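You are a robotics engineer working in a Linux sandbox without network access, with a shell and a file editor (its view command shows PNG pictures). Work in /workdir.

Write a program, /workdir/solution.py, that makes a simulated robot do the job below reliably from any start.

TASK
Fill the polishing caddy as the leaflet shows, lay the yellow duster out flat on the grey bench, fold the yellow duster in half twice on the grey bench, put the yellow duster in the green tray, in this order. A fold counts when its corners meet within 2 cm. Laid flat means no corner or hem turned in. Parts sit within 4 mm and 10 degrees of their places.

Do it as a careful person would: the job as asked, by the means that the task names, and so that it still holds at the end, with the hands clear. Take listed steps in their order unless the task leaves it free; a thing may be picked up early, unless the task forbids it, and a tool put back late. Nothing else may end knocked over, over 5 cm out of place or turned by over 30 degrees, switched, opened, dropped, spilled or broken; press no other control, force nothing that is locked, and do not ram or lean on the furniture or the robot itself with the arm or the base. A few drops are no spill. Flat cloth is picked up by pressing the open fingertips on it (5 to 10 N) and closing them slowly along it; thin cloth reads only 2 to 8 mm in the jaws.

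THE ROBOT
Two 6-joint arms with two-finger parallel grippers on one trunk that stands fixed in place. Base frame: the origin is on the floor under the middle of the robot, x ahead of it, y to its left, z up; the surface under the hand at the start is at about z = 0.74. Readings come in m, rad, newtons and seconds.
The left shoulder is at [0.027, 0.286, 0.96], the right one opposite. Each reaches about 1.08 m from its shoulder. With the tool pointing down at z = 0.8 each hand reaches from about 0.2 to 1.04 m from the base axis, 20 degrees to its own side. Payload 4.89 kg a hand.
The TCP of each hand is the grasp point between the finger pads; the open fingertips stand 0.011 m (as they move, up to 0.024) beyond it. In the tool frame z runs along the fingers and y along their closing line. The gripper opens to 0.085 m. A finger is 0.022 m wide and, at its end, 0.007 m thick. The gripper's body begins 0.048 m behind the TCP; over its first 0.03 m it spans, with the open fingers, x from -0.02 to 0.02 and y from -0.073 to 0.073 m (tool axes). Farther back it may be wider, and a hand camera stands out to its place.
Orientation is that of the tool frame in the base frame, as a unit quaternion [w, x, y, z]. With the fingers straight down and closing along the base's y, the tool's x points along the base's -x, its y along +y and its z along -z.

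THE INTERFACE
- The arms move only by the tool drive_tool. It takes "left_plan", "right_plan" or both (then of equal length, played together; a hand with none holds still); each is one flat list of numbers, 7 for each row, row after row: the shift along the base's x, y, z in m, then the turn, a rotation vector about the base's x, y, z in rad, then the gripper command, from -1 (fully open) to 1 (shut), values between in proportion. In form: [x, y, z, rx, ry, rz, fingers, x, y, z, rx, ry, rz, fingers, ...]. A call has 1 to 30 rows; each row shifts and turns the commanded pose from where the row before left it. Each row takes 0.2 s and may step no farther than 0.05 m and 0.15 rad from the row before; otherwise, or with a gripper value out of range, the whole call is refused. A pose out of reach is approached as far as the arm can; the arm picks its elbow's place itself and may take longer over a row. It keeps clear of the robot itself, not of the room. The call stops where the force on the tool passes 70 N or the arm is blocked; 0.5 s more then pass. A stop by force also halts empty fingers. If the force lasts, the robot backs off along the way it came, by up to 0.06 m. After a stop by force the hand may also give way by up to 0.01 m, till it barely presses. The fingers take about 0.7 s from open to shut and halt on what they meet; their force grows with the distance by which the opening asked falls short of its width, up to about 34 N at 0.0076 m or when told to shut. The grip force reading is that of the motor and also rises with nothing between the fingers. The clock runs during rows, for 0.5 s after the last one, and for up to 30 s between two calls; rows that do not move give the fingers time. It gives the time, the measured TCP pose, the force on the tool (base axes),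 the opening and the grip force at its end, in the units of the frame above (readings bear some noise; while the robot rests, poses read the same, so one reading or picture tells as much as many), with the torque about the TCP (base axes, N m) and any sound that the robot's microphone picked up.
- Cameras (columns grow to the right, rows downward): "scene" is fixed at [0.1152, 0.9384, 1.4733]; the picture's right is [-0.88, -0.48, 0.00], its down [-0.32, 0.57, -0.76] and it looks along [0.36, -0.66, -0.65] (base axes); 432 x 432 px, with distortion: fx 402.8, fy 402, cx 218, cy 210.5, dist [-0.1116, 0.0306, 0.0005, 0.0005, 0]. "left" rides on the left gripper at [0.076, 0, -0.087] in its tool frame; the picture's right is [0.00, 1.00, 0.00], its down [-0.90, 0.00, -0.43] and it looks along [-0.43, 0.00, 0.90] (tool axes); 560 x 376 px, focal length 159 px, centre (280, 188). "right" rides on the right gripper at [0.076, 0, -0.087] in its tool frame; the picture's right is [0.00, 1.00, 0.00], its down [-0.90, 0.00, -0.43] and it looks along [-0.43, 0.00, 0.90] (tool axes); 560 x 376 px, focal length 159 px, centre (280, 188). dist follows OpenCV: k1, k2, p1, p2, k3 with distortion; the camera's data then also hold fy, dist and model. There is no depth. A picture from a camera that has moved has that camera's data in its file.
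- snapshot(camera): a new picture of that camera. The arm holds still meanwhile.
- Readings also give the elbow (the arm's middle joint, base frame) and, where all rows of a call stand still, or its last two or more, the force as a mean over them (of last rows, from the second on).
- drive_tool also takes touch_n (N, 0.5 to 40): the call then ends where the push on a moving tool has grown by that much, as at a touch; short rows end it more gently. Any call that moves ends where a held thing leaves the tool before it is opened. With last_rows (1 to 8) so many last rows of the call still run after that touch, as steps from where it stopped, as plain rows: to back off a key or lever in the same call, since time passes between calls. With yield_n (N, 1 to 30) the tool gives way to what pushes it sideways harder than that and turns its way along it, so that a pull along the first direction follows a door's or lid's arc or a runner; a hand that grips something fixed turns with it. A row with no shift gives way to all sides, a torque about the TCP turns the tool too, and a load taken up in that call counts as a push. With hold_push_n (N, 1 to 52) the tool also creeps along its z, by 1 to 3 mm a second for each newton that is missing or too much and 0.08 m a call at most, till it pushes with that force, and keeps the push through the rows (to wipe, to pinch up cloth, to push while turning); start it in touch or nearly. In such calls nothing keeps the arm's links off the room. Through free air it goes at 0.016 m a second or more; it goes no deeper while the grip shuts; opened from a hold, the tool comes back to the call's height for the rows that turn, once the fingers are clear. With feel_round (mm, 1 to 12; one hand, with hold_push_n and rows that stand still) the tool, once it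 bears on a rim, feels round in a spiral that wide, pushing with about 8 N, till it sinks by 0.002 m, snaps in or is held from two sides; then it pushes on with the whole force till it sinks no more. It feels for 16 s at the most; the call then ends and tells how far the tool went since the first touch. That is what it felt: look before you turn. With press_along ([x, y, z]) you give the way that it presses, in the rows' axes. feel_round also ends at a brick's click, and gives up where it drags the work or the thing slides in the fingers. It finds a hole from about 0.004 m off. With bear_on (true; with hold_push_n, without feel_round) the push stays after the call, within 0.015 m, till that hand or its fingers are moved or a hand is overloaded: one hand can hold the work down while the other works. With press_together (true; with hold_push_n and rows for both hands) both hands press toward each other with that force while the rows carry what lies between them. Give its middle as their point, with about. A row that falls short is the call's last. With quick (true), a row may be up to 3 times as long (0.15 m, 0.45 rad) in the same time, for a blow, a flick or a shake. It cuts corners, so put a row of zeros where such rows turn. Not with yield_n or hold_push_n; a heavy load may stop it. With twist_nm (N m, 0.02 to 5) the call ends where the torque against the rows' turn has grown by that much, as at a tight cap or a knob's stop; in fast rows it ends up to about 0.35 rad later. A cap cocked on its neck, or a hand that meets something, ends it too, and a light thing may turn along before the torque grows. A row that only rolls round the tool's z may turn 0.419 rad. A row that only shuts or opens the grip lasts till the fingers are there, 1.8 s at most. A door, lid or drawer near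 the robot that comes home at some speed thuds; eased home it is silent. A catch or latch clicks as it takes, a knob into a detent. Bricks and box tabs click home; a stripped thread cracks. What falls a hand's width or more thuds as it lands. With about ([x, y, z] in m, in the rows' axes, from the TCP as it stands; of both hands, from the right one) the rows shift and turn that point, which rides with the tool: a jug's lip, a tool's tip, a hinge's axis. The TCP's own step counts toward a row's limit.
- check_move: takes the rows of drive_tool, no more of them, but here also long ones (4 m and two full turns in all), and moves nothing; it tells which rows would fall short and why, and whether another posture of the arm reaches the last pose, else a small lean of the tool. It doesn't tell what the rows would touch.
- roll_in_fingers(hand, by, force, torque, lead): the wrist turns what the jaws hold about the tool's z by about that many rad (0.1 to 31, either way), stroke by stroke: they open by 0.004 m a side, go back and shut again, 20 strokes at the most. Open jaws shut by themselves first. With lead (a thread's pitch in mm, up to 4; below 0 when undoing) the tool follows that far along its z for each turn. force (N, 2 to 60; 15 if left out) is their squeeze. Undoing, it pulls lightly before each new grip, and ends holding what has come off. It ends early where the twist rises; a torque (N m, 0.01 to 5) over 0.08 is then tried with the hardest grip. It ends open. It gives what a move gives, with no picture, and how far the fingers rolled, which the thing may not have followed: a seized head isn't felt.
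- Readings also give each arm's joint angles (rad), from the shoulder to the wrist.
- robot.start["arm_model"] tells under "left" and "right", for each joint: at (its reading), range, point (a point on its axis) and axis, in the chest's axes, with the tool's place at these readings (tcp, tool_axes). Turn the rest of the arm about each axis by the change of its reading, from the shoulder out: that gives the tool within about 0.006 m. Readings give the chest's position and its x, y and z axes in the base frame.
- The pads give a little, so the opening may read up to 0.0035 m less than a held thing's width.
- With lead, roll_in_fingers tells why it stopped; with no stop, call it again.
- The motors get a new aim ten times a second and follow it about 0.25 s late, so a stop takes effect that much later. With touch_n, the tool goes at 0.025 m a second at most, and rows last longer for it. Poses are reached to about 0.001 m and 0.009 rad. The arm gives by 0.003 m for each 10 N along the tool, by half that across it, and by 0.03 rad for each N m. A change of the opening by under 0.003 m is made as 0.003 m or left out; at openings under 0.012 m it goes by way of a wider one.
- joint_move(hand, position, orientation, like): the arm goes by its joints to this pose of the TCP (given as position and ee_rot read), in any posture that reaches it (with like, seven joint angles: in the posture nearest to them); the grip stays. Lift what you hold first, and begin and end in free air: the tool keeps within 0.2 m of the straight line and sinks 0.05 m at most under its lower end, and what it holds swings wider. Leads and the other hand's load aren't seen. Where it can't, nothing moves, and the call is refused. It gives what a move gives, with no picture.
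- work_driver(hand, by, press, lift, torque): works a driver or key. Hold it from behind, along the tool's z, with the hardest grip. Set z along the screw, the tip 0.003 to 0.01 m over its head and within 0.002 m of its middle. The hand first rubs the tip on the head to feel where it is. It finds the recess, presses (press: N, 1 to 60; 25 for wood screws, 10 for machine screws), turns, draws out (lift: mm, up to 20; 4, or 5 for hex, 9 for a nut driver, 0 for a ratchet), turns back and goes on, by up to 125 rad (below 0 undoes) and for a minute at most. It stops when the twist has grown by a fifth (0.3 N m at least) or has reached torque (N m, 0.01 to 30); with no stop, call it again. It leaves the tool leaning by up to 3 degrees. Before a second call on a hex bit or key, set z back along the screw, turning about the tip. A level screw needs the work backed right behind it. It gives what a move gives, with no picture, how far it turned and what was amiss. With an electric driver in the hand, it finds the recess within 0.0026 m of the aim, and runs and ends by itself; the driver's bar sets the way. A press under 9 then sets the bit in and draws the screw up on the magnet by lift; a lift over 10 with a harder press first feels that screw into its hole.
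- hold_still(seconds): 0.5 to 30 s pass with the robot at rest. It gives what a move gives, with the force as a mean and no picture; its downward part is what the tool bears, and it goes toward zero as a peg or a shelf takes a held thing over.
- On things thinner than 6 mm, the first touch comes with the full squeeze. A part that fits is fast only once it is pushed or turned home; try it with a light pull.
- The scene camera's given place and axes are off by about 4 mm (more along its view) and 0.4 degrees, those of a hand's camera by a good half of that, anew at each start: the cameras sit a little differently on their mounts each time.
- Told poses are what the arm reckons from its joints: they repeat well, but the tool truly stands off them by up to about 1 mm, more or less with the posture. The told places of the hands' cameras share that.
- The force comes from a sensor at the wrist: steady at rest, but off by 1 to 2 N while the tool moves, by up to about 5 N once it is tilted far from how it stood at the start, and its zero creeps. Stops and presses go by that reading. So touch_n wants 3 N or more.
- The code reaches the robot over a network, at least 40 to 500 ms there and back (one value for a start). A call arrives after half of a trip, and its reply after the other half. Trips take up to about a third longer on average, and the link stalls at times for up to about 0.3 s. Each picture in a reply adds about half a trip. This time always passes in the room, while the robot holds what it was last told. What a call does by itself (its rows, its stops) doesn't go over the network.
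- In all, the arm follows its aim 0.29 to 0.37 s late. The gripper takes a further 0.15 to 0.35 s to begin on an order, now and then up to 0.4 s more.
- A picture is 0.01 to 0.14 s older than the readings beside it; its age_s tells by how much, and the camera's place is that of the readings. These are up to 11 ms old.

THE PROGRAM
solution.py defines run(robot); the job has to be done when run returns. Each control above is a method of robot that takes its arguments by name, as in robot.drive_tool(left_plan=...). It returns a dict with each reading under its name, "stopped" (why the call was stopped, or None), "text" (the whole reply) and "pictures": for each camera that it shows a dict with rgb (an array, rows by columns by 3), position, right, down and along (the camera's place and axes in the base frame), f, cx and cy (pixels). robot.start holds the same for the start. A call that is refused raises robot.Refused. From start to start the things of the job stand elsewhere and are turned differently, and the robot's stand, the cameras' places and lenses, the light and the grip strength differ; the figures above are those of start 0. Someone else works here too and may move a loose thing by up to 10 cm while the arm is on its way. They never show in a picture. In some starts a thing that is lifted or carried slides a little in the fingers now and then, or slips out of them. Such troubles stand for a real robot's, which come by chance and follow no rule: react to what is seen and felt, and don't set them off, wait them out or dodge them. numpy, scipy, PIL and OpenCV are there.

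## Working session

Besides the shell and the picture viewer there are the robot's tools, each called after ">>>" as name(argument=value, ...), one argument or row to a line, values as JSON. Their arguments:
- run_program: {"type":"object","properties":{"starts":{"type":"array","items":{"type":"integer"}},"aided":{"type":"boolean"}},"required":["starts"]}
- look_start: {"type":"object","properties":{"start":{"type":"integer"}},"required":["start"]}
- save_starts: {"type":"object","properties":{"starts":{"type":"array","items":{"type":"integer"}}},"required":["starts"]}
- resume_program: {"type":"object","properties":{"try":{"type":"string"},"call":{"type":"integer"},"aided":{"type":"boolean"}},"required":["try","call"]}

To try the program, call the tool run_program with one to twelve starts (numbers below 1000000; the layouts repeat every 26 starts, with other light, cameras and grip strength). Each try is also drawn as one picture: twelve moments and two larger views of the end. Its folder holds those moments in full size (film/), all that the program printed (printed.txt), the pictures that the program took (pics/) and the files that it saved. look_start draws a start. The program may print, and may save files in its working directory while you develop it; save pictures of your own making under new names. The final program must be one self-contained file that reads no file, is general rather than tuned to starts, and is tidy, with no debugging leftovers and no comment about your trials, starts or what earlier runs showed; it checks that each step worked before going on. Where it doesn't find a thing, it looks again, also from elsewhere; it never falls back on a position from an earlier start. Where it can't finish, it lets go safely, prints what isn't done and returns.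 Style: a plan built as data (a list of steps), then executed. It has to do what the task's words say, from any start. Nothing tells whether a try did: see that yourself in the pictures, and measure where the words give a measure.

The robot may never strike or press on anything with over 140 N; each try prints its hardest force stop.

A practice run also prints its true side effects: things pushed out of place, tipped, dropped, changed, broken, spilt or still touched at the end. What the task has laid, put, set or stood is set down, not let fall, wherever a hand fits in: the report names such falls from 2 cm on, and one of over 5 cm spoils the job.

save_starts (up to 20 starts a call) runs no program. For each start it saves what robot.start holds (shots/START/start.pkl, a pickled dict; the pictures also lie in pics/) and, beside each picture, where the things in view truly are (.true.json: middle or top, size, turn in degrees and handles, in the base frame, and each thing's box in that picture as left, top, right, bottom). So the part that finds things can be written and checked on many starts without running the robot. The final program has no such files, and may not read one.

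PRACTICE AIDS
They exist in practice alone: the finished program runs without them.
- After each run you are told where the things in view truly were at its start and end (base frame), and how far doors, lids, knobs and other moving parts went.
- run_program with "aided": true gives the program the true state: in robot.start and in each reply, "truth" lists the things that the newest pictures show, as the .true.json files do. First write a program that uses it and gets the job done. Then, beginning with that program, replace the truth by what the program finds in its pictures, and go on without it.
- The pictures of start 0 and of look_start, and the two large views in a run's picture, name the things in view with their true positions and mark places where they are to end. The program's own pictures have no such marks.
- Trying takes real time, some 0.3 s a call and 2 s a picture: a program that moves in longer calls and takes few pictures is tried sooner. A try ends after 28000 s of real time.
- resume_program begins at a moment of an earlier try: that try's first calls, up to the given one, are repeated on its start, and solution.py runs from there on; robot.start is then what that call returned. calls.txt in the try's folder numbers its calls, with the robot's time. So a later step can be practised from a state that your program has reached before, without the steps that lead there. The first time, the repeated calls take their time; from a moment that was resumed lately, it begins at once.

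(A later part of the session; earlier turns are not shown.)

```bash
cd /workdir; cat src/p0_core.py src/p4_plan.py
```

```text
"""Fills the polishing caddy, then lays the duster flat, folds it twice and puts it in the tray."""
import collections
import copy
import functools
import itertools
import math

import cv2
import numpy as np
from scipy import ndimage, optimize
from scipy.spatial.transform import Rotation

DOWN = np.array([[-1.0, 0, 0], [0, 1, 0], [0, 0, -1]])
UP = np.array([0.0, 0, 1])
FULL_GAP = 0.085
HANDS = ("left", "right")
CAMERA = np.array([0.076, 0, -0.087])
SHOULDERS = {"left": np.array([0.06, 0.42]), "right": np.array([0.06, -0.42])}
CLEAR_ROWS = 203

BENCH_Z = 0.74
BOARD_Z = 0.749
CADDY_Z = 0.773
POCKET_Z = 0.755
BOARD_SIZE = (0.33, 0.28)
CADDY_SIZE = (0.128, 0.232)

# Each paint is one or more boxes of log(red / green), log(green / blue) and log(brightness), the bench being zero.
PAINTS = {
    "bench": [(-0.03, 0.04, -0.02, 0.05, -0.35, 0.2)],
    "board": [(0.1, 0.25, 0.13, 0.36, -0.15, 0.7)],
    "caddy": [(0.27, 0.65, 0.12, 0.6, -1.6, 0.55)],
    "floor": [(0.05, 0.25, 0.25, 0.7, -1.0, 0.0)],
    "duster": [(0.08, 0.3, 0.5, 2.0, -0.9, 0.9)],
    "duster in shade": [(0.1, 0.42, 0.6, 2.0, -2.2, 0.9)],
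    "green": [(-0.7, -0.1, 0.03, 0.45, -1.4, 0.5)],
    "steel": [(-0.02, 0.04, -0.06, 0.0, -0.8, 0.35), (0.0, 0.18, -0.03, 0.25, -0.9, -0.35)],
    "paper": [(0.04, 0.12, 0.14, 0.35, 0.1, 0.7), (0.1, 0.24, 0.22, 0.45, -0.6, 0.1)],
    "cream": [(-0.02, 0.08, 0.0, 0.16, 0.5, 1.2), (0.05, 0.2, 0.1, 0.35, -0.3, 0.5)],
    "red": [(0.65, 2.0, -0.05, 0.3, -0.7, 0.9), (0.3, 0.7, -0.05, 0.08, 0.3, 0.9)],
    "metal": [(-0.03, 0.2, -0.03, 0.25, -1.2, 0.0), (-0.03, 0.06, -0.03, 0.06, 0.0, 1.2)],
    "handle": [(0.3, 0.42, 0.45, 0.65, -0.4, 0.6)],
    "brass": [(0.3, 0.5, 0.8, 2.0, -0.7, 0.5)],
    "bristle": [(0.15, 0.24, 0.11, 0.22, -0.4, 0.05), (0.12, 0.3, 0.12, 0.32, -1.0, -0.4)],
    "orange": [(0.38, 0.75, 0.55, 1.8, -0.4, 0.9)],
    "black": [(-0.05, 0.25, -0.05, 0.2, -2.5, -0.4), (-0.03, 0.1, -0.05, 0.06, -0.4, 0.1)],
    "blue": [(-0.8, -0.1, -0.7, -0.17, -1.3, 0.7)],
    "white": [(-0.06, 0.06, -0.1, 0.1, 0.4, 1.2), (0.0, 0.22, 0.0, 0.36, -0.5, 0.4)],
}


class Trouble(Exception):
    """A step cannot be finished."""


def unit(v):
    v = np.asarray(v, float)
    return v / max(np.linalg.norm(v), 1e-12)


def turn(axis, angle):
    return Rotation.from_rotvec(unit(axis) * angle).as_matrix()


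def at(xy, z):
    return np.array([xy[0], xy[1], z], float)


def heading(angle):
    return np.stack([np.cos(angle), np.sin(angle)], -1)


def bearing(v):
    return math.atan2(v[1], v[0])


def wrap(angle, period=2 * math.pi):
    return (angle + period / 2) % period - period / 2


def upright_to(axis):
    """The shortest turn that takes the vertical to this axis."""
    return turn(np.cross(UP, axis) + [1e-9, 0, 0], math.acos(np.clip(axis[2], -1, 1)))


def tool(yaw=0.0, pitch=0.0):
    """Fingers down, turned by yaw; a positive pitch swings the fingertips away from the camera's side."""
    return turn(UP, yaw) @ turn([0, 1, 0], -pitch) @ DOWN


def yaw_of(axes):
    return wrap(bearing(axes[:, 1]) - math.pi / 2)


def tip_reach(gap):
    """How far the fingertips stand beyond the TCP at this opening."""
    sine = min(gap, FULL_GAP) / 2 / 0.0573 - 0.093
    return 0.011 + 0.0573 * (math.sqrt(1 - sine * sine) - 0.761)


def between(axes, goal, shares):
    """The turns that take the hand these shares of the way to new axes, never swinging round by the back."""
    swing = yaw_of(goal) - yaw_of(axes)
    tilt = Rotation.from_matrix(turn(UP, -swing) @ goal @ axes.T).as_rotvec()
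    return Rotation.from_rotvec(np.outer(shares, UP * swing)) * Rotation.from_rotvec(np.outer(shares, tilt))


def hand_boxes(gap):
    """The hand as boxes in its own axes: the two far corners of each."""
    spans = [(-0.011, 0.011, gap / 2 + 0.013, -0.025, tip_reach(gap)), (-0.015, 0.015, gap / 2 + 0.033, -0.06, -0.024),
             (-0.02, 0.02, 0.072, -0.095, -0.06), (-0.057, 0.04, 0.04, -0.25, -0.08), (0.04, 0.1, 0.025, -0.13, -0.082)]
    return np.array([[(back, -side, high), (front, side, low)] for back, front, side, high, low in spans])


def clearance(place, axes, boxes, points):
    """How near boxes that ride with the hand come to any of the points; negative where they would strike one."""
    local = ((points - place) @ axes)[:, None]
    beyond = np.maximum(boxes[:, 0] - local, local - boxes[:, 1])
    return (np.linalg.norm(beyond.clip(0), axis=-1) + beyond.max(-1).clip(None, 0)).min()


def lowest(place, axes, boxes):
    return place[2] + (boxes * axes[2]).min(1).sum(1).min()


class Grid:
    """A map of a part of the bench: rows run along x, columns along y."""

    def __init__(self, low, high, cell):
        self.low, self.cell = np.array(low, float), cell
        self.shape = tuple(int(round(n)) + 1 for n in (np.array(high) - self.low) / cell)
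        self.xy = self.low + np.moveaxis(np.indices(self.shape), 0, -1) * cell

    def points(self, z):
        return np.dstack([self.xy, np.full(self.shape, z)])

    def place(self, row_column):
        return self.low + np.asarray(row_column) * self.cell

    def index(self, xy):
        return (np.asarray(xy)[..., :2] - self.low) / self.cell


class Box:
    """A level rectangle."""

    def __init__(self, centre, yaw, size):
        self.centre, self.yaw, self.size = np.array(centre[:2], float), yaw, np.array(size, float)
        self.axes = np.array([heading(yaw), heading(yaw + math.pi / 2)])

    def place(self, local):
        return self.centre + np.asarray(local) @ self.axes

    def local(self, points):
        return (np.asarray(points)[..., :2] - self.centre) @ self.axes.T

    def outside(self, points):
        """How far the points lie beyond the edge; negative within."""
        return (np.abs(self.local(points)) - self.size / 2).max(-1)

    def corners(self):
        return self.place(np.array([[1, 1], [-1, 1], [-1, -1], [1, -1]]) * self.size / 2)


class View:
    """One picture of a hand's camera."""

    def __init__(self, data):
        self.rgb = np.asarray(data["rgb"])
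        self.place = np.array(data["position"], float)
        self.axes = np.array([data["right"], data["down"], data["along"]], float)
        self.focal = float(data["f"])
        self.centre = np.array([data["cx"], data["cy"]], float) - 0.5
        self.pixels = np.dstack(np.indices(self.rgb.shape[:2])[::-1])
        self.colour = self.rgb.astype(np.float32) / self.grey().astype(np.float32)
        red, green, blue = np.moveaxis(np.log(self.colour + 0.03), 2, 0)
        self.tone = np.dstack([red - green, green - blue, np.maximum(np.maximum(red, green), blue)])
        self.matches, self.behind = {}, None

    def remounted(self, mount):
        """The same picture with the camera shifted and turned in its own axes."""
        view = copy.copy(self)
        view.place = self.place + mount[:3] @ self.axes
        view.axes = Rotation.from_rotvec(mount[3:]).as_matrix() @ self.axes
        return view

    def grey(self):
        """The colour of the bench in this picture."""
        x = self.on_plane(self.pixels[:CLEAR_ROWS:3, ::3], BENCH_Z)[..., 0]
        seen = self.rgb[:CLEAR_ROWS:3, ::3].astype(float)
        on_bench = (x > 0.45) & (x < 0.9)
        seen = seen[on_bench] if on_bench.sum() > 300 else seen.reshape(-1, 3)
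        grey = np.array([140.0, 138, 132])
        for reach in (0.25, 0.15, 0.08):
            ratio = seen / grey
            near = (np.ptp(ratio, axis=1) < reach * ratio.max(1)) & (ratio.max(1) > 0.4) & (seen.max(1) < 235)
            if near.sum() > 10:
                grey = np.median(seen[near], axis=0)
        return grey

    def match(self, paint):
        """How well each pixel fits a paint, from 0 to 1."""
        if paint not in self.matches:
            fits = []
            for box in np.array(PAINTS[paint], np.float32):
                miss = np.maximum(box[::2] - self.tone, self.tone - box[1::2]).clip(0) / np.float32([0.04, 0.04, 0.12])
                fits.append(np.exp(-0.5 * (miss ** 2).sum(-1)))
            self.matches[paint] = np.max(fits, axis=0)
        return self.matches[paint]

    def project(self, points):
        q = (np.asarray(points, float) - self.place) @ self.axes.T
        return q[..., :2] / np.maximum(q[..., 2:], 1e-4) * self.focal + self.centre

    def rays(self, pixels):
        n = (np.asarray(pixels, float) - self.centre) / self.focal
        return np.concatenate([n, np.ones_like(n[..., :1])], -1) @ self.axes

    def on_plane(self, pixels, z):
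        d = self.rays(pixels)
        return self.place + d * ((z - self.place[2]) / np.minimum(d[..., 2:], -1e-6))

    def sample(self, image, points):
        """The image at a two-dimensional array of points; zero where they are out of sight."""
        px = self.project(points).astype(np.float32)
        return cv2.remap(image, px[..., 0], px[..., 1], cv2.INTER_LINEAR)


class Arms:
    """Moves the hands along paths of poses and keeps the newest readings."""

    def __init__(self, robot):
        self.robot = robot
        self.state = robot.start
        self.asked = {h: 0.0 if self.gap(h) < 0.012 else self.gap(h) for h in HANDS}
        self.mount = {h: np.zeros(6) for h in HANDS}

    def place(self, hand):
        return np.array(self.state[hand + "_position"], float)

    def axes(self, hand):
        w, x, y, z = self.state[hand + "_ee_rot"]
        return Rotation.from_quat([x, y, z, w]).as_matrix()

    def gap(self, hand):
        return self.state[hand + "_finger_gap"]

    def force(self, hand):
        return np.array(self.state[hand + "_wrist_force"], float)

    def look(self, camera):
        return View(self.robot.snapshot(camera=camera)["pictures"][camera]).remounted(self.mount[camera])

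    def rows(self, paths, step=0.048, spin=0.14):
        """Rows that take each hand through its waypoints (place, axes, opening; None keeps it), in step."""
        now = {h: (self.place(h), self.axes(h), self.asked[h]) for h in paths}
        rows = {h: [] for h in paths}
        for waypoints in zip(*paths.values()):
            then = {h: [old if new is None else new for old, new in zip(now[h], (*waypoint, None, None))]
                    for h, waypoint in zip(paths, waypoints)}
            shifts = {h: np.subtract(then[h][0], now[h][0]) for h in paths}
            n = max(1, *(math.ceil(max(np.linalg.norm(shifts[h]) / step,
                                       between(now[h][1], then[h][1], [0.01]).magnitude()[0] * 100 / spin)) for h in paths))
            for h in paths:
                turned = between(now[h][1], then[h][1], np.linspace(0, 1, n + 1))
                grip = float(np.clip(1 - 2 * then[h][2] / FULL_GAP, -1, 1))
                rows[h] += [[*(shifts[h] / n).tolist(), *r, grip] for r in (turned[1:] * turned[:-1].inv()).as_rotvec().tolist()]
            now = then
        return rows

    def reaches(self, paths):
        rows = self.rows(paths, step=0.25, spin=0.6)
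        try:
            reply = self.robot.check_move(**{h + "_plan": sum(r, []) for h, r in rows.items()})
        except self.robot.Refused:
            return False
        return "short" not in reply["text"]

    def follow(self, paths, step=0.048, spin=0.14, **options):
        """Drives the paths; False where the robot stopped on the way."""
        rows = self.rows(paths, step, spin)
        for first in range(0, len(next(iter(rows.values()))), 30):
            part = {h: r[first:first + 30] for h, r in rows.items()}
            try:
                self.state = self.robot.drive_tool(**{h + "_plan": sum(r, []) for h, r in part.items()}, **options)
            except self.robot.Refused as refusal:
                raise Trouble(f"a move was refused: {refusal}") from refusal
            for h, r in part.items():
                self.asked[h] = (1 - r[-1][6]) * FULL_GAP / 2
            if self.state["stopped"]:
                return False
        return True

    def go(self, hand, *waypoints, **options):
        return self.follow({hand: waypoints}, **options)

    def travel(self, paths, **options):
        """Drives the paths through free air, and has to arrive."""
        if not self.follow(paths, **options):
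            raise Trouble(self.state["stopped"])
        for h, path in paths.items():
            places = [waypoint[0] for waypoint in path if waypoint[0] is not None]
            if places and np.linalg.norm(self.place(h) - places[-1]) > 0.012:
                raise Trouble(f"the {h} hand fell short of its aim")

    def move(self, hand, *waypoints, **options):
        self.travel({hand: waypoints}, **options)

    def open(self, *hands, gap):
        for _ in range(3):
            if self.follow({h: [(None, None, gap), (None,)] for h in hands}):
                return

    def rise(self, hand, z):
        if self.place(hand)[2] < z - 0.005:
            self.go(hand, (at(self.place(hand), z),))

    def look_down_on(self, hand, xy, z, yaw=0.0, gap=None):
        """A picture with the camera straight over a spot, and the TCP at this height."""
        axes = tool(yaw)
        self.move(hand, (at(xy[:2] - (axes @ CAMERA)[:2], z), axes, gap))
        return self.look(hand)


Step = collections.namedtuple("Step", "name action recover needs again")
LEAFLET_ORDER = (WOOL, TIN, CREAM, RED, BRUSH, OIL, POLISH)
TRIES = 7


def plan(caddy, duster):
    """The job. Each step checks its own result, and names the step it needs and the one to go back to if it fails."""
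    find, check, room, back = "find the caddy", "check the caddy", "make room on the bench", "slide the tray back"
    flat, once, twice = "lay the duster flat", "fold the duster once", "fold the duster a second time"
    even, tray = "even out the folded duster", "put the duster in the tray"
    return [
        Step(find, caddy.find_caddy, caddy.raise_hands, None, find),
        *(Step(f"put the {part.name} in the caddy", functools.partial(caddy.fill, part),
               functools.partial(caddy.let_go, part), find, None) for part in LEAFLET_ORDER),
        Step(check, caddy.check, caddy.raise_hands, find, None),
        Step(room, duster.make_room, duster.let_go, find, room),
        Step(flat, duster.lay_flat, duster.let_go, room, room),
        Step(once, duster.fold_once, duster.let_go, flat, room),
        Step(twice, duster.fold_again, duster.let_go, once, room),
        Step(even, duster.straighten, duster.let_go, twice, room),
        Step(tray, duster.put_in_tray, duster.let_go, even, room),
        Step(back, duster.return_tray, duster.let_go, find, back),
        Step("check the duster in the tray", duster.check_tray, duster.let_go, tray, room),
        Step("take the hands away", caddy.raise_hands, caddy.raise_hands, None, None),
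    ]


def attempt(name, action):
    """Whether an action came to its end; says why if it did not."""
    try:
        action()
    except (Trouble, ValueError, IndexError) as trouble:
        print(f"{name}: {trouble}")
        return False
    return True


def run(robot):
    arms = Arms(robot)
    caddy = CaddyWork(arms)
    steps = plan(caddy, DusterWork(arms, caddy.layout))
    names = [step.name for step in steps]
    done, failures, index = set(), collections.Counter(), 0
    while index < len(steps):
        step = steps[index]
        index += 1
        if step.needs and step.needs not in done:
            continue
        if attempt(step.name, step.action):
            done.add(step.name)
            continue
        attempt("letting go", step.recover)
        failures[step.name] += 1
        if step.again and failures[step.name] < TRIES:
            index = names.index(step.again)
            done -= set(names[index:])
    undone = [name for name in names if name not in done]
    print("Not done: " + "; ".join(undone) + "." if undone else "The job is done.")
```

```bash
cd /workdir; cat src/p3_duster.py
```

```text
SIDE = 0.318
CLOTH_Z = 0.742
SHUT_Z = 0.766
DRAG_LEAN = 0.6
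TRAY_SIDE = 0.23
TRAY_Z = 0.762
LEFTWARD = {"left": 1, "right": -1}
AHEAD, LEFT = np.eye(2)


def closing_along(way, usual=-0.95):
    """Fingers down and closing along a level direction, turned as near to the usual yaw as that allows."""
    return tool(usual + wrap(bearing(way) - math.pi / 2 - usual, math.pi))


def leaning(axes, way, lean):
    """The same axes with the wrist leaning toward a level direction."""
    return turn(np.cross(UP, at(way, 0)), lean) @ axes


class Outline:
    """The duster as seen from above: its edge, a point every millimetre, and the rectangle round it."""

    def __init__(self, grid, mask):
        contour = max(cv2.findContours(mask, cv2.RETR_EXTERNAL, cv2.CHAIN_APPROX_NONE)[0], key=cv2.contourArea)
        edge = ndimage.gaussian_filter1d(grid.place(contour[:, 0, ::-1]), 1.5, axis=0, mode="wrap")
        run = np.r_[0, np.linalg.norm(np.diff(edge, axis=0), axis=1).cumsum()]
        self.edge = np.array([np.interp(np.arange(0, run[-1], 0.001), run, values) for values in edge.T]).T
        self.share = cv2.contourArea(contour) * grid.cell ** 2 / SIDE ** 2
        inside = ndimage.distance_transform_edt(cv2.drawContours(np.zeros_like(mask), [contour], 0, 1, -1))
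        self.core = grid.place(np.unravel_index(inside.argmax(), inside.shape))
        centre, size, degrees = cv2.minAreaRect(np.float32(self.edge * 1000))
        yaw = wrap(math.radians(degrees), math.pi / 2)
        swapped = round((math.radians(degrees) - yaw) / (math.pi / 2)) % 2
        self.box = Box(np.array(centre) / 1000, yaw, np.array(size[::-1] if swapped else size) / 1000)

    def tip(self, way, reach=40):
        """The point that stands out most in a direction, and the two directions in which the edge leaves it."""
        index = np.argmax(self.edge @ way)
        arms = [unit(self.edge[(index + step) % len(self.edge)] - self.edge[index]) for step in (-reach, reach)]
        return self.edge[index], *sorted(arms, key=lambda arm: arm @ way)

    def far_hem(self):
        """The far corners, if the duster lies well open with a straight hem between them."""
        hem = {h: self.tip(AHEAD + LEFT * LEFTWARD[h])[0] for h in HANDS}
        chord = hem["left"] - hem["right"]
        bulge = ((self.edge - hem["left"]) @ heading(bearing(chord) - math.pi / 2)).max()
        if self.share > 0.57 and 0.24 < np.linalg.norm(chord) < 0.34 and unit(chord)[1] > 0.88 and bulge < 0.022:
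            return hem

    def fits(self, size, short, long, blunt):
        """Whether it is a rectangle of this size, within the given slack for its sides and its corners."""
        gaps = np.linalg.norm(self.edge - self.box.corners()[:, None], axis=-1).min(1)
        excess = self.box.size - size
        return bool(np.all((excess > -np.array(short)) & (excess < long)) and gaps.max() < blunt)


class DusterWork:
    """Lays the duster flat between the board and the tray, folds it and puts it in the tray."""

    def __init__(self, arms, layout):
        self.arms, self.layout = arms, layout
        self.origin = self.tray = self.tray_home = None

    def spot(self, ahead, left):
        """A place on the bench, from the middle of the working space's front edge."""
        return self.origin + (ahead, left)

    def stand_by(self, hand):
        self.arms.rise(hand, 0.95)
        self.arms.move(hand, (at(self.spot(0.05, 0.4 * LEFTWARD[hand]), 1.0), DOWN, FULL_GAP))

    def find_tray(self):
        """The rim of the tray."""
        arms = self.arms
        arms.rise("left", 0.95)
        for aside in (0.6, 0.75, 0.45):
            spot = self.layout.board.centre + (-0.02, aside)
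            for z, reach, yaws in ((1.05, 0.35, np.arange(-45, 45, 3.0)), (1.0, 0.2, np.arange(-45, 45, 0.75))):
                view = arms.look_down_on("left", spot, z, gap=FULL_GAP)
                grid = Grid(spot - reach, spot + reach, reach / 180)
                green = view.sample(view.match("green"), grid.points(TRAY_Z))
                tray, fit = find_box(grid, green, (TRAY_SIDE, TRAY_SIDE), np.radians(yaws))
                spot = tray.centre
                if fit < 0.25:
                    break
            else:
                self.tray = tray
                return tray
        raise Trouble("the tray was not found")

    def slide_tray(self, tray, goal):
        """Slides the tray over the bench by its near wall."""
        arms = self.arms
        wall = (0.0015 - TRAY_SIDE / 2, 0)
        z = TRAY_Z - 0.011 + tip_reach(0)
        arms.move("left", (at(tray.place(wall), 0.9), tool(tray.yaw - math.pi / 2), 0.022), (at(tray.place(wall), z + 0.02),))
        arms.go("left", (at(tray.place(wall), z),), touch_n=4)
        arms.go("left", (None, None, 0.0), (None,))
        held = arms.gap("left") > 0.0008 and arms.place("left")[2] < z + 0.004
        if held:
            steps = [Box(tray.centre + share * (goal.centre - tray.centre), tray.yaw + share * (goal.yaw - tray.yaw), tray.size)
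                     for share in (0.25, 0.5, 0.75, 1)]
            arms.go("left", *[(at(box.place(wall), z), tool(box.yaw - math.pi / 2)) for box in steps], step=0.02, spin=0.08)
        arms.open("left", gap=0.022)
        arms.rise("left", 0.95)
        return held

    def find_space(self):
        """Finds the bench's front edge beside the board, where the working space begins."""
        corners = self.layout.board.corners()
        self.origin = spot = np.array([corners[:, 0].min(), corners[:, 1].max() + 0.185])
        self.stand_by("right")
        self.arms.rise("left", 0.95)
        view = self.arms.look_down_on("left", spot, 1.0, gap=FULL_GAP)
        grid = Grid(spot - (0.14, 0.17), spot + (0.1, 0.17), 0.001)
        beyond = view.sample(view.match("floor") - view.match("bench"), grid.points(BENCH_Z)).mean(1).cumsum()
        if beyond.max() < 5:
            raise Trouble("the bench's edge was not found")
        self.origin = np.array([grid.xy[beyond.argmax(), 0, 0], spot[1]])

    def make_room(self):
        """Slides the tray aside where the working space is too narrow for the flat duster."""
        self.find_space()
        for _ in range(5):
            tray = self.find_tray()
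            if tray.corners()[:, 1].min() > self.origin[1] + 0.21:
                return
            if self.slide_tray(tray, Box(self.spot(0.15, 0.24 + TRAY_SIDE / 2), 0, tray.size)):
                self.tray_home = self.tray_home or tray
        raise Trouble("there is no room for the duster")

    def return_tray(self):
        for _ in range(5):
            if self.tray_home is None:
                return
            tray = self.find_tray()
            if np.linalg.norm(tray.corners() - self.tray_home.corners(), axis=1).max() < 0.015:
                self.tray_home = None
            else:
                self.slide_tray(tray, self.tray_home)
        raise Trouble("the tray is not back in its place")

    def outline_in(self, view, low, high):
        grid = Grid(np.maximum(low, self.spot(0.002, -9)), high, 0.001)
        mask = np.uint8(view.sample(view.match("duster"), grid.points(CLOTH_Z)) > 0.5)
        return Outline(grid, mask) if mask.sum() > 2000 else None

    def outline(self, hand="left", places=((0.135, 0, 1.03), (0.17, 0.3, 1.1), (0.17, -0.2, 1.1))):
        """The duster from above, looked for from each place in turn."""
        self.arms.rise(hand, 0.95)
        for ahead, left, z in places:
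            view = self.arms.look_down_on(hand, self.spot(ahead, left), z, gap=FULL_GAP)
            shape = self.outline_in(view, self.spot(0, left - 0.42), self.spot(ahead + 0.24, left + 0.42))
            if shape and (abs(shape.core[1] - view.place[1]) < 0.22 or len(places) == 1):
                return shape
        raise Trouble("the duster was not found")

    def pinch(self, spots, gap):
        """Presses the open fingertips on the cloth and shuts them along it; spots hold a place and axes for each hand."""
        arms = self.arms
        arms.travel({h: [(at(xy, 0.88), axes, gap), (at(xy, 0.756 + tip_reach(gap)),)] for h, (xy, axes) in spots.items()})
        arms.follow({h: [(at(xy, BENCH_Z + 0.005),)] for h, (xy, _) in spots.items()}, touch_n=4)
        closing = [(None, None, opening) for opening in np.linspace(gap, 0, math.ceil(gap / 0.015) + 1)]
        arms.follow({h: [(None,), (None,), *closing, (None,)] for h in spots}, hold_push_n=7)
        return self.tighten(*spots)

    def tighten(self, *hands):
        """Lifts the shut fingers a little; those that halted on the loose cloth with little force are shut anew."""
        arms = self.arms
        eased = {h: 0.004 * (arms.state[h + "_grasp_force"] < 16) for h in hands}
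        arms.follow({h: [(arms.place(h) + 0.003 * UP,), (arms.place(h) + 0.005 * UP, None, eased[h]),
                         (arms.place(h) + 0.003 * UP, None, 0.0), (None,), (None,), (arms.place(h) + 0.014 * UP,), (None,)]
                     for h in hands})
        return self.holds(*hands)

    def holds(self, *hands):
        return all(self.arms.asked[h] == 0 and self.arms.gap(h) > 0.0012 for h in hands)

    def carry(self, paths):
        self.arms.travel(paths, step=0.03)
        if not self.holds(*paths):
            raise Trouble("the duster slipped out of the fingers")

    def release(self, *hands, gap=0.04):
        """Opens the fingers and draws them straight back."""
        arms = self.arms
        arms.open(*hands, gap=gap)
        back = {h: arms.place(h) - 0.04 * arms.axes(h)[:, 2] for h in hands}
        arms.follow({h: [(back[h],), (at(back[h], 0.9), tool(yaw_of(arms.axes(h))))] for h in hands}, step=0.03)

    def let_go(self):
        """Lays the duster down well within the bench if a hand still has it, and raises both hands."""
        arms = self.arms
        holding = [h for h in HANDS if self.holds(h)]
        for hand in HANDS:
            if hand not in holding:
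                arms.open(hand, gap=0.04)
                self.stand_by(hand)
        if holding:
            middle = np.mean([arms.place(h)[:2] for h in holding], axis=0)
            spots = ((middle, 0.98), (self.spot(0.22, 0), 1.05), (self.spot(0.2, 0), 0.9), (self.spot(0.13, 0), 0.79))
            arms.follow({h: [(at(arms.place(h)[:2] - middle + xy, z),) for xy, z in spots] for h in holding}, step=0.03)
            self.release(*holding)
        for hand in holding[::-1]:
            self.stand_by(hand)

    def hanging_length(self, yaw):
        """Turns the left hand, and gives how far the duster then seems to hang from it in the right hand's picture."""
        self.carry({"left": [(None, tool(yaw))] + [(None,)] * 3})
        view = self.arms.look("right")
        aside, depth = np.meshgrid(np.arange(-0.14, 0.14, 0.002), np.arange(0.1, 0.5, 0.002))
        points = self.arms.place("left") + np.dstack([aside, 0 * aside, -depth])
        yellow = view.sample(view.match("duster in shade"), points) > 0.8
        labels, count = ndimage.label(yellow)
        if not count:
            raise Trouble("the duster does not hang from the hand")
        return depth[labels == np.bincount(labels[yellow]).argmax()].max() - tip_reach(0)

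    def trail(self):
        """Draws the duster out to the left from the left hand, its lowest corner turned to the rear so that it lies free."""
        arms, start = self.arms, self.spot(0.15, -0.1)
        self.carry({"left": [(at(arms.place("left"), 1.05),), (at(start, 1.24),)]})
        arms.move("right", (at(start, 1.02) + (-0.06, -0.3, 0), tool(math.pi / 2, 1.1)))
        seeming, yaw = max((self.hanging_length(yaw), yaw) for yaw in np.linspace(-2.5, 2.5, 5))
        length = seeming - 0.02
        run = np.clip(length - 0.05, 0.05, 0.2)
        profile = ((0, 0.06), (0, 0.025), (0, 0.025), (0.1, -0.03), (0.1 + run, -0.03 - 0.9 * run))
        self.carry({"left": [(at(start + LEFT * left, SHUT_Z + length + rise), tool(yaw)) for left, rise in profile]})
        return length

    def make_way(self, hand, spot):
        """Leans a hand that waits with its corner away from a spot nearby."""
        arms = self.arms
        tips = arms.place(hand) + arms.axes(hand)[:, 2] * tip_reach(0)
        away = tips[:2] - spot
        if np.linalg.norm(away) < 0.11:
            raise Trouble("the corner lies too near the other hand")
        if np.linalg.norm(away) < 0.18:
            axes = leaning(tool(yaw_of(arms.axes(hand))), away, 0.6)
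            self.carry({hand: [(tips + 0.006 * UP - axes[:, 2] * tip_reach(0), axes)]})

    def take_tip(self, hand, way=None):
        """Pinches the corner that trails farthest in a direction, or else the one that stands out most."""
        for gap, inset in ((0.04, 0.006), (0.05, 0.012), (0.065, 0.016)):
            shape = self.outline(hand, [(0.135, -0.14, 0.98)]) if hand == "right" else self.outline()
            if way is None:
                level = (shape.edge[:, 0] > self.origin[0] + 0.03) & (np.abs(self.tray.outside(shape.edge) - 0.02) > 0.04)
                way = unit(max([shape.core + 0.001 * AHEAD, *shape.edge[level]] - shape.core, key=np.linalg.norm))
            tip, along, across = shape.tip(way)
            inward = unit(across - along * (across @ along))
            width = (gap / 2 + inset) * math.tan(min(math.acos(np.clip(along @ across, -1, 1)), 1.3))
            spot = tip + along * (gap / 2 + inset) + inward * min(0.008 + inset, width / 2)
            self.make_way("left" if hand == "right" else "right", spot)
            if self.pinch({hand: (spot, closing_along(along, -0.95 * LEFTWARD[hand]))}, gap):
                return
            self.release(hand)
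        raise Trouble("the corner could not be pinched")

    def spread(self, end, depth=None):
        """Lifts the duster in both hands, draws it taut and lays it on the bench toward the robot."""
        arms = self.arms
        yaws = {h: math.pi / 2 * (1 if h == "right" and yaw_of(arms.axes(h)) > -0.8 else -1) for h in HANDS}

        def abreast(span, *steps):
            splay = np.interp(span, (0.11, 0.2), (0.55, 0.2))
            return {h: [(at(self.spot(ahead, 0) + heading(angle) * LEFTWARD[h] * span / 2, z),
                         leaning(leaning(tool(yaws[h]), heading(angle) * LEFTWARD[h], splay), -AHEAD, 1.3 * max(ahead, 0)))
                        for ahead, z, angle in steps] for h in HANDS}

        apart, level = arms.place("left") - arms.place("right"), math.pi / 2
        self.carry(abreast(np.linalg.norm(apart) - 0.008, (0.16, 0.93, bearing(apart)),
                           (0.18, 1.0, (bearing(apart) + level) / 2), (0.2, 1.09, level)))
        arms.follow(abreast(0.43, (0.2, 1.09, level)), touch_n=3.5)
        span = np.linalg.norm(arms.place("left") - arms.place("right")) - 0.008
        top = SHUT_Z + 0.015 + (depth or min(0.305, SIDE ** 2 / (span + 0.05) - 0.01))
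        profile = ((0.2, 1.09), (0.31, 1.09), (0.31, top), (0.31, top), (0.21, top - 0.055),
                   (end, max(0.775, top - 0.265 + end)), (end, 0.775))
        self.carry(abreast(span, *((ahead, z, level) for ahead, z in profile)))
        return span

    def uncover_hem(self):
        """Passes the duster from corner to corner until it lies with a whole hem free."""
        self.take_tip("left")
        for _ in range(4):
            if self.trail() < 0.25:
                self.release("left")
                self.stand_by("right")
                self.take_tip("left", -LEFT)
                continue
            self.take_tip("right", -LEFT)
            for _ in range(3):
                self.spread(0.035)
                self.release("left")
                if self.outline().far_hem():
                    self.release("right")
                    self.stand_by("right")
                    return
                self.take_tip("left", AHEAD - 0.25 * LEFT)
            self.release("right")
            self.stand_by("right")
        raise Trouble("no hem came free")

    def hem_spots(self, hem, inward, sideways):
        """A spot inside each corner of the far hem, and the direction from that hem into the cloth."""
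        along = unit(hem["left"] - hem["right"])
        into = np.array([-along[1], along[0]])
        return {h: hem[h] + into * inward - along * LEFTWARD[h] * sideways for h in HANDS}, into

    def shake_out(self, hem):
        """Lays the duster down by its far corners, which then unfold over the bench's edge, and wipes it back up."""
        arms = self.arms
        spots, into = self.hem_spots(hem, 0.028, 0.014)
        if not self.pinch({h: (spots[h], closing_along(into, -math.pi / 2)) for h in HANDS}, 0.045):
            raise Trouble("the corners could not be pinched")
        self.spread(-0.03, SIDE - 0.048)
        self.release(*HANDS, gap=0.045)
        self.stand_by("right")
        hem = self.outline().far_hem()
        if hem:
            spots, _ = self.hem_spots(hem, 0.022, 0.03)
            span = np.linalg.norm(spots["left"] - spots["right"])
            arms.travel({h: [(at(spots[h], 0.88), DOWN, 0.03), (at(spots[h], 0.772),)] for h in HANDS})
            arms.follow({h: [(at(spots[h], 0.755),)] for h in HANDS}, touch_n=3)
            ends = {h: at(self.spot(SIDE - 0.01, LEFTWARD[h] * span / 2), arms.place(h)[2]) for h in HANDS}
            arms.follow({h: [(None,), (None,), (ends[h],)] for h in HANDS}, step=0.015, hold_push_n=4)
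            self.release(*HANDS, gap=0.03)
            self.stand_by("right")

    def is_sharp(self, corner, inward):
        """Whether a corner of the square shows from close above as a sharp one."""
        view = self.arms.look_down_on("left", corner, 0.88, -math.pi / 2, FULL_GAP)
        near = self.outline_in(view, corner - 0.07, corner + 0.07)
        return bool(near) and np.dot(*near.tip(-inward, 15)[1:]) > -0.4

    def press_corner(self, corner, inward):
        """Strokes a curled corner outward with the shut fingers and presses it down."""
        arms, z = self.arms, BENCH_Z + 0.007 + tip_reach(0)
        arms.move("left", (at(corner + 0.055 * inward, 0.88), DOWN, 0.0), (at(corner + 0.055 * inward, z),))
        arms.go("left", (at(corner + 0.014 * inward, z),), step=0.015)
        arms.go("left", (at(corner + 0.014 * inward, z - 0.012),), touch_n=4)
        arms.rise("left", 0.88)

    def smooth_corners(self, box):
        """Presses down the corners that are not sharp; True if all four then are."""
        for corner in box.corners():
            inward = unit(box.centre - corner)
            if not self.is_sharp(corner, inward):
                self.press_corner(corner, inward)
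                if not self.is_sharp(corner, inward):
                    return False
        return True

    def lay_flat(self):
        """Works on the duster until it shows as a whole square with sharp corners."""
        for _ in range(8):
            shape = self.outline()
            if shape.fits(SIDE, 0.01, 0.012, 0.028):
                smooth = self.smooth_corners(shape.box)
                shape = self.outline()
                if smooth and shape.fits(SIDE, 0.01, 0.012, 0.016):
                    return
            if shape.far_hem():
                self.shake_out(shape.far_hem())
            else:
                self.uncover_hem()
        raise Trouble("the duster does not lie flat")

    def fold(self, spots, across, gap, starts, way):
        """Pinches a ridge, lifts it till both halves hang together, and draws them down on the bench at a low slope."""
        axes = closing_along(across)
        if not self.pinch({h: (xy, axes) for h, xy in spots.items()}, gap):
            raise Trouble("the duster could not be pinched")
        touch = CLOTH_Z + SIDE / 2 + 0.02 - 0.27 * gap
        hover = (0, touch + 0.018, 0.2)
        profile = [hover] * 4 + [(0.05, touch - 0.024, 0.2), (0.12, touch - 0.034, 0.3), (0.22, 0.785, DRAG_LEAN),
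                                 (0.245, 0.773, DRAG_LEAN)]
        self.carry({h: [(at(xy, 0.86),), (at((xy + starts[h]) / 2, touch + 0.02),)]
                    + [(at(starts[h] + way * run, z), leaning(closing_along(way), way, lean)) for run, z, lean in profile]
                    for h, xy in spots.items()})
        self.release(*spots, gap=0.022)
        self.stand_by("right")
        return self.outline()

    def fold_once(self):
        box = self.outline().box
        half = box.size[1] / 2 - 0.014
        spots = {h: box.place((0, LEFTWARD[h] * half)) for h in HANDS}
        starts = {h: self.spot(0.305, LEFTWARD[h] * (half - 0.002)) for h in HANDS}
        if not self.fold(spots, box.axes[0], 0.045, starts, -AHEAD).fits((SIDE / 2, SIDE), 0.008, (0.009, 0.012), 0.014):
            raise Trouble("the first fold is not even")

    def fold_again(self):
        box = self.outline().box
        spots, starts = {"left": box.place((0.005, -0.003))}, {"left": self.spot(0.14, -0.165)}
        if not self.fold(spots, box.axes[1], FULL_GAP, starts, LEFT).fits(SIDE / 2, 0.012, 0.02, 0.022):
            raise Trouble("the second fold is not even")

    def scoop(self, gap=0.045):
        """Slides the lower finger of the leaning left hand under the last fold and grips it; gives the way it faces."""
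        arms = self.arms
        for _ in range(3):
            box = self.outline().box
            axes = leaning(closing_along(box.axes[1]), box.axes[1], DRAG_LEAN)
            toe = axes[:, 2] * tip_reach(gap) - axes[:, 1] * np.sign(axes[2, 1]) * (gap / 2 + 0.007)
            before, under = (box.place((0.005, box.size[1] / 2 + beyond)) for beyond in (0.012, -0.016))
            arms.move("left", (at(before, 0.85) - toe, axes, gap), (at(before, BENCH_Z + 0.01) - toe,))
            arms.go("left", (at(before, BENCH_Z - 0.01) - toe,), touch_n=3)
            arms.go("left", (at(under - toe[:2], arms.place("left")[2] + 0.0005),), step=0.012)
            arms.go("left", (None, None, 0.0), (None,))
            if self.tighten("left"):
                return box.axes[1]
            self.release("left")
        raise Trouble("the folded duster could not be gripped")

    def straighten(self):
        """Draws the folded duster a little way by its fold, which takes the slack out of its lowest layer."""
        way = self.scoop()
        place = self.arms.place("left")
        self.carry({"left": [(place + at(0.012 * way, 0.01),), (place + at(0.03 * way, -0.012),)]})
        self.release("left", gap=0.022)
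        if not self.outline().fits(SIDE / 2, 0.008, 0.011, 0.016):
            raise Trouble("the corners do not meet")

    def put_in_tray(self):
        """Draws the folded duster over the rim into the tray, so low that its layers stay on each other."""
        tray = self.find_tray()
        self.scoop()
        axes = leaning(closing_along(tray.axes[1]), tray.axes[1], DRAG_LEAN)
        profile = ((-0.115, 0.825), (-0.02, 0.81), (0.04, 0.785), (0.073, 0.777))
        self.carry({"left": [(at(self.arms.place("left"), 0.81),)]
                    + [(at(tray.place((0.008, run)), z), axes) for run, z in profile]})
        self.release("left", gap=0.022)
        self.check_tray()

    def check_tray(self):
        tray = self.find_tray()
        shape = self.outline_in(self.arms.look("left"), tray.centre - 0.25, tray.centre + 0.25)
        if not shape or tray.outside(shape.edge).max() > 0:
            raise Trouble("the duster is not in the tray")
        if not shape.fits(SIDE / 2, 0.008, 0.019, 0.02):
            raise Trouble("the duster has not stayed folded")
```

```bash
cd /workdir; cat src/p2_caddy.py
```

```text
HOVER_Z = 0.9
PARKED = {"left": (0.5, 0.5, 1.05), "right": (0.45, -0.42, 1.05)}


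class CaddyWork:
    """Finds the parts, stands up those that have toppled, and puts each into its pocket."""

    def __init__(self, arms):
        self.arms, self.layout = arms, Layout()
        self.seated, self.doubted = set(), set()
        self.overview = None

    def find_caddy(self):
        """Finds the board and the caddy, and learns from the empty pockets how the hands' cameras sit."""
        arms, layout = self.arms, self.layout
        for spot in ((0.58, -0.13), (0.58, 0.1), (0.58, -0.35), (0.68, -0.13)):
            arms.move("left", (PARKED["left"], DOWN, FULL_GAP))
            view = arms.look_down_on("right", np.array(spot), 1.1, gap=FULL_GAP)
            if layout.find_board(view) and layout.find_caddy(view) and self.calibrate("right") and self.calibrate("left"):
                return
        raise Trouble("the caddy was not found")

    def calibrate(self, hand):
        arms, layout = self.arms, self.layout
        reach = layout.caddy.centre - SHOULDERS[hand]
        spot = SHOULDERS[hand] + unit(reach) * min(np.linalg.norm(reach), 0.81)
        arms.mount[hand] = np.zeros(6)
        views = [arms.look_down_on(hand, spot, z, yaw)
                 for yaw, z in ((-1.57, 0.98), (-1.57, HOVER_Z), (0, HOVER_Z), (1.57, HOVER_Z), (1.57, 0.98))]
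        arms.move(hand, (PARKED[hand] if hand == "left" else at(spot - (0.2, 0.3), 1.05), DOWN))
        mount, caddy, sights = find_mount(views, layout.caddy)
        if sights >= 12:
            arms.mount[hand] = mount
            layout.caddy = caddy if hand == "right" else layout.caddy
        return sights >= 12

    def survey(self, wide=False):
        """Looks over the board from three sides and finds every part."""
        layout = self.layout
        self.arms.rise("right", HOVER_Z)
        side, back, far = (0.22, -0.06, 0.3) if wide else (0.13, -0.12, 0.2)
        views = [self.arms.look_down_on("right", layout.board.centre + offset, z, gap=FULL_GAP)
                 for offset, z in (((-0.04, 0), 1.07), ((back, side), 1.0), ((back, -side), 1.0))]
        self.overview = views[0]
        layout.find_board(views[0])
        layout.find_caddy(views[0])
        layout.poses = {part: self.home(part) for part in self.seated}
        for part in PLAINEST_FIRST:
            if part not in self.seated:
                pose = layout.search(part, views, layout.board.centre + [(-0.23, -0.4), (far, 0.36)])
                if pose.fit > 0.1:
                    layout.poses[part] = pose

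    def examine(self, pose):
        """The pose of a part from close by: from above, and from both ends if it lies."""
        way = 0.5 * math.pi if pose.standing() else bearing(pose.axis)
        spots = [pose.centre[:2] + heading(way) * step for step in (-0.14, 0, 0.14)]
        views = [self.arms.look_down_on("right", spot, HOVER_Z, wrap(way + math.pi / 2, math.pi), FULL_GAP)
                 for spot in spots if np.linalg.norm(spot - SHOULDERS["right"]) < 0.83]
        seen = self.layout.search(pose.part, views, pose.centre[:2] + [(-0.03,), (0.03,)], 1.0) if views else pose
        if seen.fit < 0.05:
            raise Trouble("it is no longer where it was seen")
        return seen

    def home(self, part):
        return Pose(part, at(self.layout.caddy.place(part.pocket), POCKET_Z + part.height / 2))

    def obstacles(self, part):
        caddy = self.layout.caddy
        top = caddy.place(Grid(-caddy.size / 2, caddy.size / 2, 0.008).xy.reshape(-1, 2))
        others = [pose.points() for other, pose in self.layout.poses.items() if other is not part]
        return np.vstack([np.c_[top, np.full(len(top), CADDY_Z)], *others])

    def fill(self, part):
        """Works on a part until it is seen in its pocket."""
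        wide = False
        for _ in range(12):
            self.survey(wide)
            wide = part not in self.layout.poses and not wide
            if part not in self.layout.poses:
                continue
            try:
                if self.advance(self.layout.poses[part]):
                    self.seated.add(part)
                    return
            except Trouble as trouble:
                print(f"{part.name}: {trouble}; trying again")
                self.doubted.add(part)
                self.let_go(part)
        raise Trouble(f"the {part.name} is not in its pocket")

    def check(self):
        """Looks at every pocket once more, and fills again those whose part is no longer seated."""
        self.survey()
        for part in [part for part in PLAINEST_FIRST if not self.is_seated(part)]:
            self.seated.discard(part)
            self.fill(part)

    def advance(self, pose):
        """Takes the next step that a part needs; True once it is seated."""
        part, layout = pose.part, self.layout
        if np.linalg.norm(pose.centre[:2] - self.home(part).centre[:2]) < 0.012 and self.is_seated(part):
            return True
        if part in self.doubted or pose.axis[2] < 0.96:
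            pose = self.examine(pose)
        astride = 0.004 < layout.board.outside(pose.along(part.height)) < part.radius + 0.008
        if astride or pose.axis[2] < 0.96:
            self.shift(pose)
            return False
        gap = 2 * part.radius + 0.016
        yaw, room = self.roomiest_yaw(pose, gap)
        near = [p for other, p in layout.poses.items() if other not in (part, BRUSH, *self.seated)]
        if room < 0.002 and near:
            self.shift(min(near, key=lambda p: np.linalg.norm(p.along(p.part.height) - pose.centre - 0.06 * UP)))
            return False
        pocket = self.sight_pocket(part, HOVER_Z)
        self.insert(self.take(pose, yaw, gap), pocket)
        return self.is_seated(part)

    def roomiest_yaw(self, pose, gap):
        """The turn of the hand that leaves most room round a standing part, and that room."""
        place = pose.centre + UP * (pose.part.grip - pose.part.height / 2 + tip_reach(2 * pose.part.radius))
        points = self.obstacles(pose.part)
        points = np.vstack([points[points[:, 2] > place[2] - 0.02], UP * 9])
        yaws = np.arange(-1.8, 2.4, 0.13)
        room = np.array([clearance(place, tool(yaw), hand_boxes(gap), points) for yaw in yaws])
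        best = np.argmax(room.clip(None, 0.016) - 0.001 * np.abs(yaws - 1.57))
        return yaws[best], room[best]

    def carrying_height(self, pose, place, axes, goal, turned):
        """The lowest height of the TCP at which the hand can carry a part straight across."""
        load = (pose.points() - place) @ axes
        boxes = np.concatenate([hand_boxes(2 * pose.part.radius), [[load.min(0), load.max(0)]]])
        points = self.obstacles(pose.part)
        shares = np.linspace(0, 1, 25)
        steps = list(zip(place + np.outer(shares, goal - place), between(axes, turned, shares).as_matrix() @ axes))
        for z in np.arange(max(place[2], goal[2]) + 0.025, 0.96, 0.012):
            if all(clearance(at(p, z), a, boxes, points) > 0.012 and lowest(at(p, z), a, boxes) > BOARD_Z + 0.018
                   for p, a in steps):
                return z
        return 0.96

    def grip(self, hand, part, place, gap):
        """Lowers the open hand round a part and shuts it."""
        arms = self.arms
        arms.move(hand, (at(place, arms.place(hand)[2]), None, gap), (place + 0.035 * UP,))
        if not arms.go(hand, (place,), touch_n=5):
            raise Trouble("the fingers met something")
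        arms.go(hand, (None, None, 0.0), (None,))
        if abs(arms.gap(hand) - 2 * part.radius) > 0.005:
            arms.go(hand, (None, None, gap), (None,))
            raise Trouble("the fingers did not close on it")

    def take(self, pose, yaw, gap):
        """Grips a standing part by its top; gives its exact pose."""
        part = pose.part
        view = self.arms.look_down_on("right", pose.centre, HOVER_Z, yaw, gap)
        ground = float(self.layout.ground(pose.centre))
        if ground == CADDY_Z and pose.along(0)[2] < (CADDY_Z + POCKET_Z) / 2:
            ground = POCKET_Z
        centre, share = find_circle(view, pose.centre, part.rims + (0, ground), 0.007)
        if share < 0.45:
            raise Trouble("its outline is not clear")
        self.grip("right", part, at(centre, ground + part.grip + tip_reach(2 * part.radius)), gap)
        return Pose(part, at(centre, ground + part.height / 2))

    def sight_pocket(self, part, z):
        for reach in (0.006, 0.012, 0.012):
            view = self.arms.look_down_on("right", self.layout.caddy.place(part.pocket), z, math.pi / 2)
            centre, share = find_pocket(view, self.layout.caddy, part, reach)
            if share > 0.7:
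                return centre
            self.layout.find_caddy(self.arms.look_down_on("right", self.layout.board.centre, 1.07))
        raise Trouble("its pocket is not to be seen")

    def insert(self, pose, pocket):
        """Carries the part just gripped to its pocket, and lets go only when it has sunk in."""
        arms, part = self.arms, pose.part
        place, axes = arms.place("right"), arms.axes("right")
        foot = (pose.along(0) - place) @ axes * (1, 0, 1)
        gap = 2 * part.radius + 0.01
        turned = tool(self.roomiest_yaw(self.home(part), gap)[0])
        z = self.carrying_height(pose, place, axes, at(pocket, POCKET_Z + foot[2]), turned)

        def over(height):
            return (at(pocket, height) - arms.axes("right") @ foot,)

        def sunk():
            return CADDY_Z - (arms.place("right") + arms.axes("right") @ foot)[2] > 0.01

        arms.move("right", (at(place, z),))
        for _ in range(2):
            arms.move("right", (at(pocket, z), turned), (at(pocket, min(z, CADDY_Z + 0.018 + foot[2])),))
            for height in (CADDY_Z + 0.005, POCKET_Z - 0.006):
                arms.go("right", over(height), touch_n=4)
            if not sunk() and arms.gap("right") > 0.01:
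                arms.go("right", (None,), (None,), (None,), hold_push_n=8, feel_round=4)
            if sunk() or arms.gap("right") < 0.01:
                arms.go("right", (None, None, gap), (None,))
                arms.rise("right", HOVER_Z)
                return
            z = 0.875 + foot[2]
            arms.rise("right", z)
            pocket = self.sight_pocket(part, z)
        raise Trouble("it did not sink into its pocket")

    def is_seated(self, part):
        home = self.home(part)
        view = self.arms.look_down_on("right", home.centre, HOVER_Z, yaw_of(self.arms.axes("right")))
        centre, share = find_circle(view, home.centre, part.rims + (0, POCKET_Z), 0.008)
        signs = np.vstack([view.match(paint) for paint in part.paints])
        shown, area = part.support(view, signs, at(centre, home.centre[2])[None], UP, part.fine)
        return share > 0.45 and shown[0] > 0.4 * area[0] and np.linalg.norm(centre - home.centre[:2]) < 0.006

    def free_spots(self, part, near, radius):
        """Level, empty spots on the board and beside it, the nearest first."""
        layout, view = self.layout, self.overview
        grid = Grid(layout.board.centre - (0.2, 0.36), layout.board.centre + (0.14, 0.28), 0.005)
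        plain = view.sample(np.maximum(view.match("bench"), view.match("board")), grid.points(BOARD_Z))
        room = ndimage.distance_transform_edt(np.pad(cv2.blur(plain, (3, 3)) > 0.3, 1))[1:-1, 1:-1] * grid.cell
        spots = grid.xy[::4, ::4][room[::4, ::4] > radius + 0.018]
        apart = np.linalg.norm(spots[:, None] - self.obstacles(part)[::3, :2], axis=-1).min(1) > radius + 0.035
        edge = layout.board.outside(spots)
        spots = spots[apart & ((edge < -radius - 0.005) | (edge > radius + 0.025))]
        cost = (np.linalg.norm(spots - near[:2], axis=1) + 0.1 * (layout.board.outside(spots) > 0)
                + 2 * (layout.board.centre[0] - 0.1 - spots[:, 0]).clip(0))
        return spots[np.argsort(cost)]

    def holds(self, pose):
        """Ways to hold a part for moving it: (hand, its axes, the turns it may then make), the best first."""
        if pose.standing():
            yield "right", tool(self.roomiest_yaw(pose, 2 * pose.part.radius + 0.026)[0]), [np.eye(3)]
            return
        way = bearing(pose.axis)
        hands = HANDS if pose.axis[1] > 0.3 and pose.centre[1] > -0.05 else ("right",)
        for hand, (yaw, pitch) in itertools.product(hands, ((way, -0.85), (way, -0.65), (wrap(way + math.pi), 0.65))):
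            if abs(yaw) < 2.6:
                aims = sorted((0, 0.8, -0.8, 1.57, -1.57, 2.4, -2.4), key=lambda aim: abs(aim - yaw))
                yield hand, tool(yaw, pitch), [turn(UP, aim - yaw) @ upright_to(pose.axis).T for aim in aims]
        yield "right", tool(wrap(way, math.pi)), [turn(UP, wrap(-math.pi / 2 - way))]

    def shift(self, pose):
        """Sets a part down on a free spot: upright if the hand has room for that, else better placed for it."""
        part, arms, ground = pose.part, self.arms, self.layout.ground
        gap = min(2 * part.radius + 0.026, FULL_GAP)
        shut, opened = hand_boxes(2 * part.radius), hand_boxes(gap)
        points = self.obstacles(part)
        held = pose.along(part.height * 0.55)
        for hand, axes, turns in self.holds(pose):
            place = held - axes[:, 2] * (tip_reach(2 * part.radius) - 0.008)
            raised = max(0, ground(held) + 0.002 - lowest(place, axes, shut))
            place = place + raised * UP
            approach = [(at(place, 0.95), axes), (place,)]
            if raised > 0.008 or clearance(place, axes, opened, points) < 0.002 or not arms.reaches({hand: approach}):
                continue
            radius = part.radius if (turns[0] @ pose.axis)[2] > 0.8 else max(part.radius, part.height / 2)
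            for spot, spin in itertools.product(self.free_spots(part, held, radius)[:30], turns):
                turned, below = spin @ axes, ((pose.points() - pose.centre) @ spin[2]).min()
                goal = at(spot, ground(spot) - below) + spin @ (place - pose.centre)
                if (abs(yaw_of(turned)) < 2.6 and clearance(goal, turned, opened, points) > 0.012
                        and lowest(goal, turned, opened) > ground(spot) + 0.002):
                    z = self.carrying_height(pose, place, axes, goal, turned)
                    across = [(at(place, z),), (at(goal, z), turned), (goal + 0.02 * UP,)]
                    if arms.reaches({hand: approach + across + [(goal,)]}):
                        if hand == "left":
                            arms.move("right", (PARKED["right"], DOWN))
                        arms.move(hand, (*approach[0], gap))
                        self.grip(hand, part, place, gap)
                        arms.move(hand, *across)
                        self.set_down(hand, goal[2], gap)
                        return
        raise Trouble("there is no room to move it")

    def set_down(self, hand, z, gap):
        arms = self.arms
        arms.go(hand, (at(arms.place(hand), z - 0.015),), touch_n=3)
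        arms.go(hand, (None, None, gap), (None,))
        self.withdraw(hand)

    def withdraw(self, hand):
        self.arms.rise(hand, 0.95)
        self.arms.go(hand, (PARKED[hand] if hand == "left" else None, tool(yaw_of(self.arms.axes(hand))), FULL_GAP))

    def raise_hands(self):
        for hand in HANDS:
            self.withdraw(hand)

    def let_go(self, part):
        """Puts down whatever a hand still holds, and raises both hands."""
        arms = self.arms
        for hand in HANDS:
            if arms.asked[hand] == 0 and arms.gap(hand) > 0.01:
                arms.rise(hand, 0.95)
                spots = self.free_spots(part, arms.place(hand), 0.03)
                spot = spots[0] if len(spots) else self.layout.board.centre - (0, 0.22)
                arms.go(hand, (at(spot, 0.95),), (at(spot, 0.86),))
                self.set_down(hand, 0.77, min(2 * part.radius + 0.02, FULL_GAP))
            self.withdraw(hand)
```

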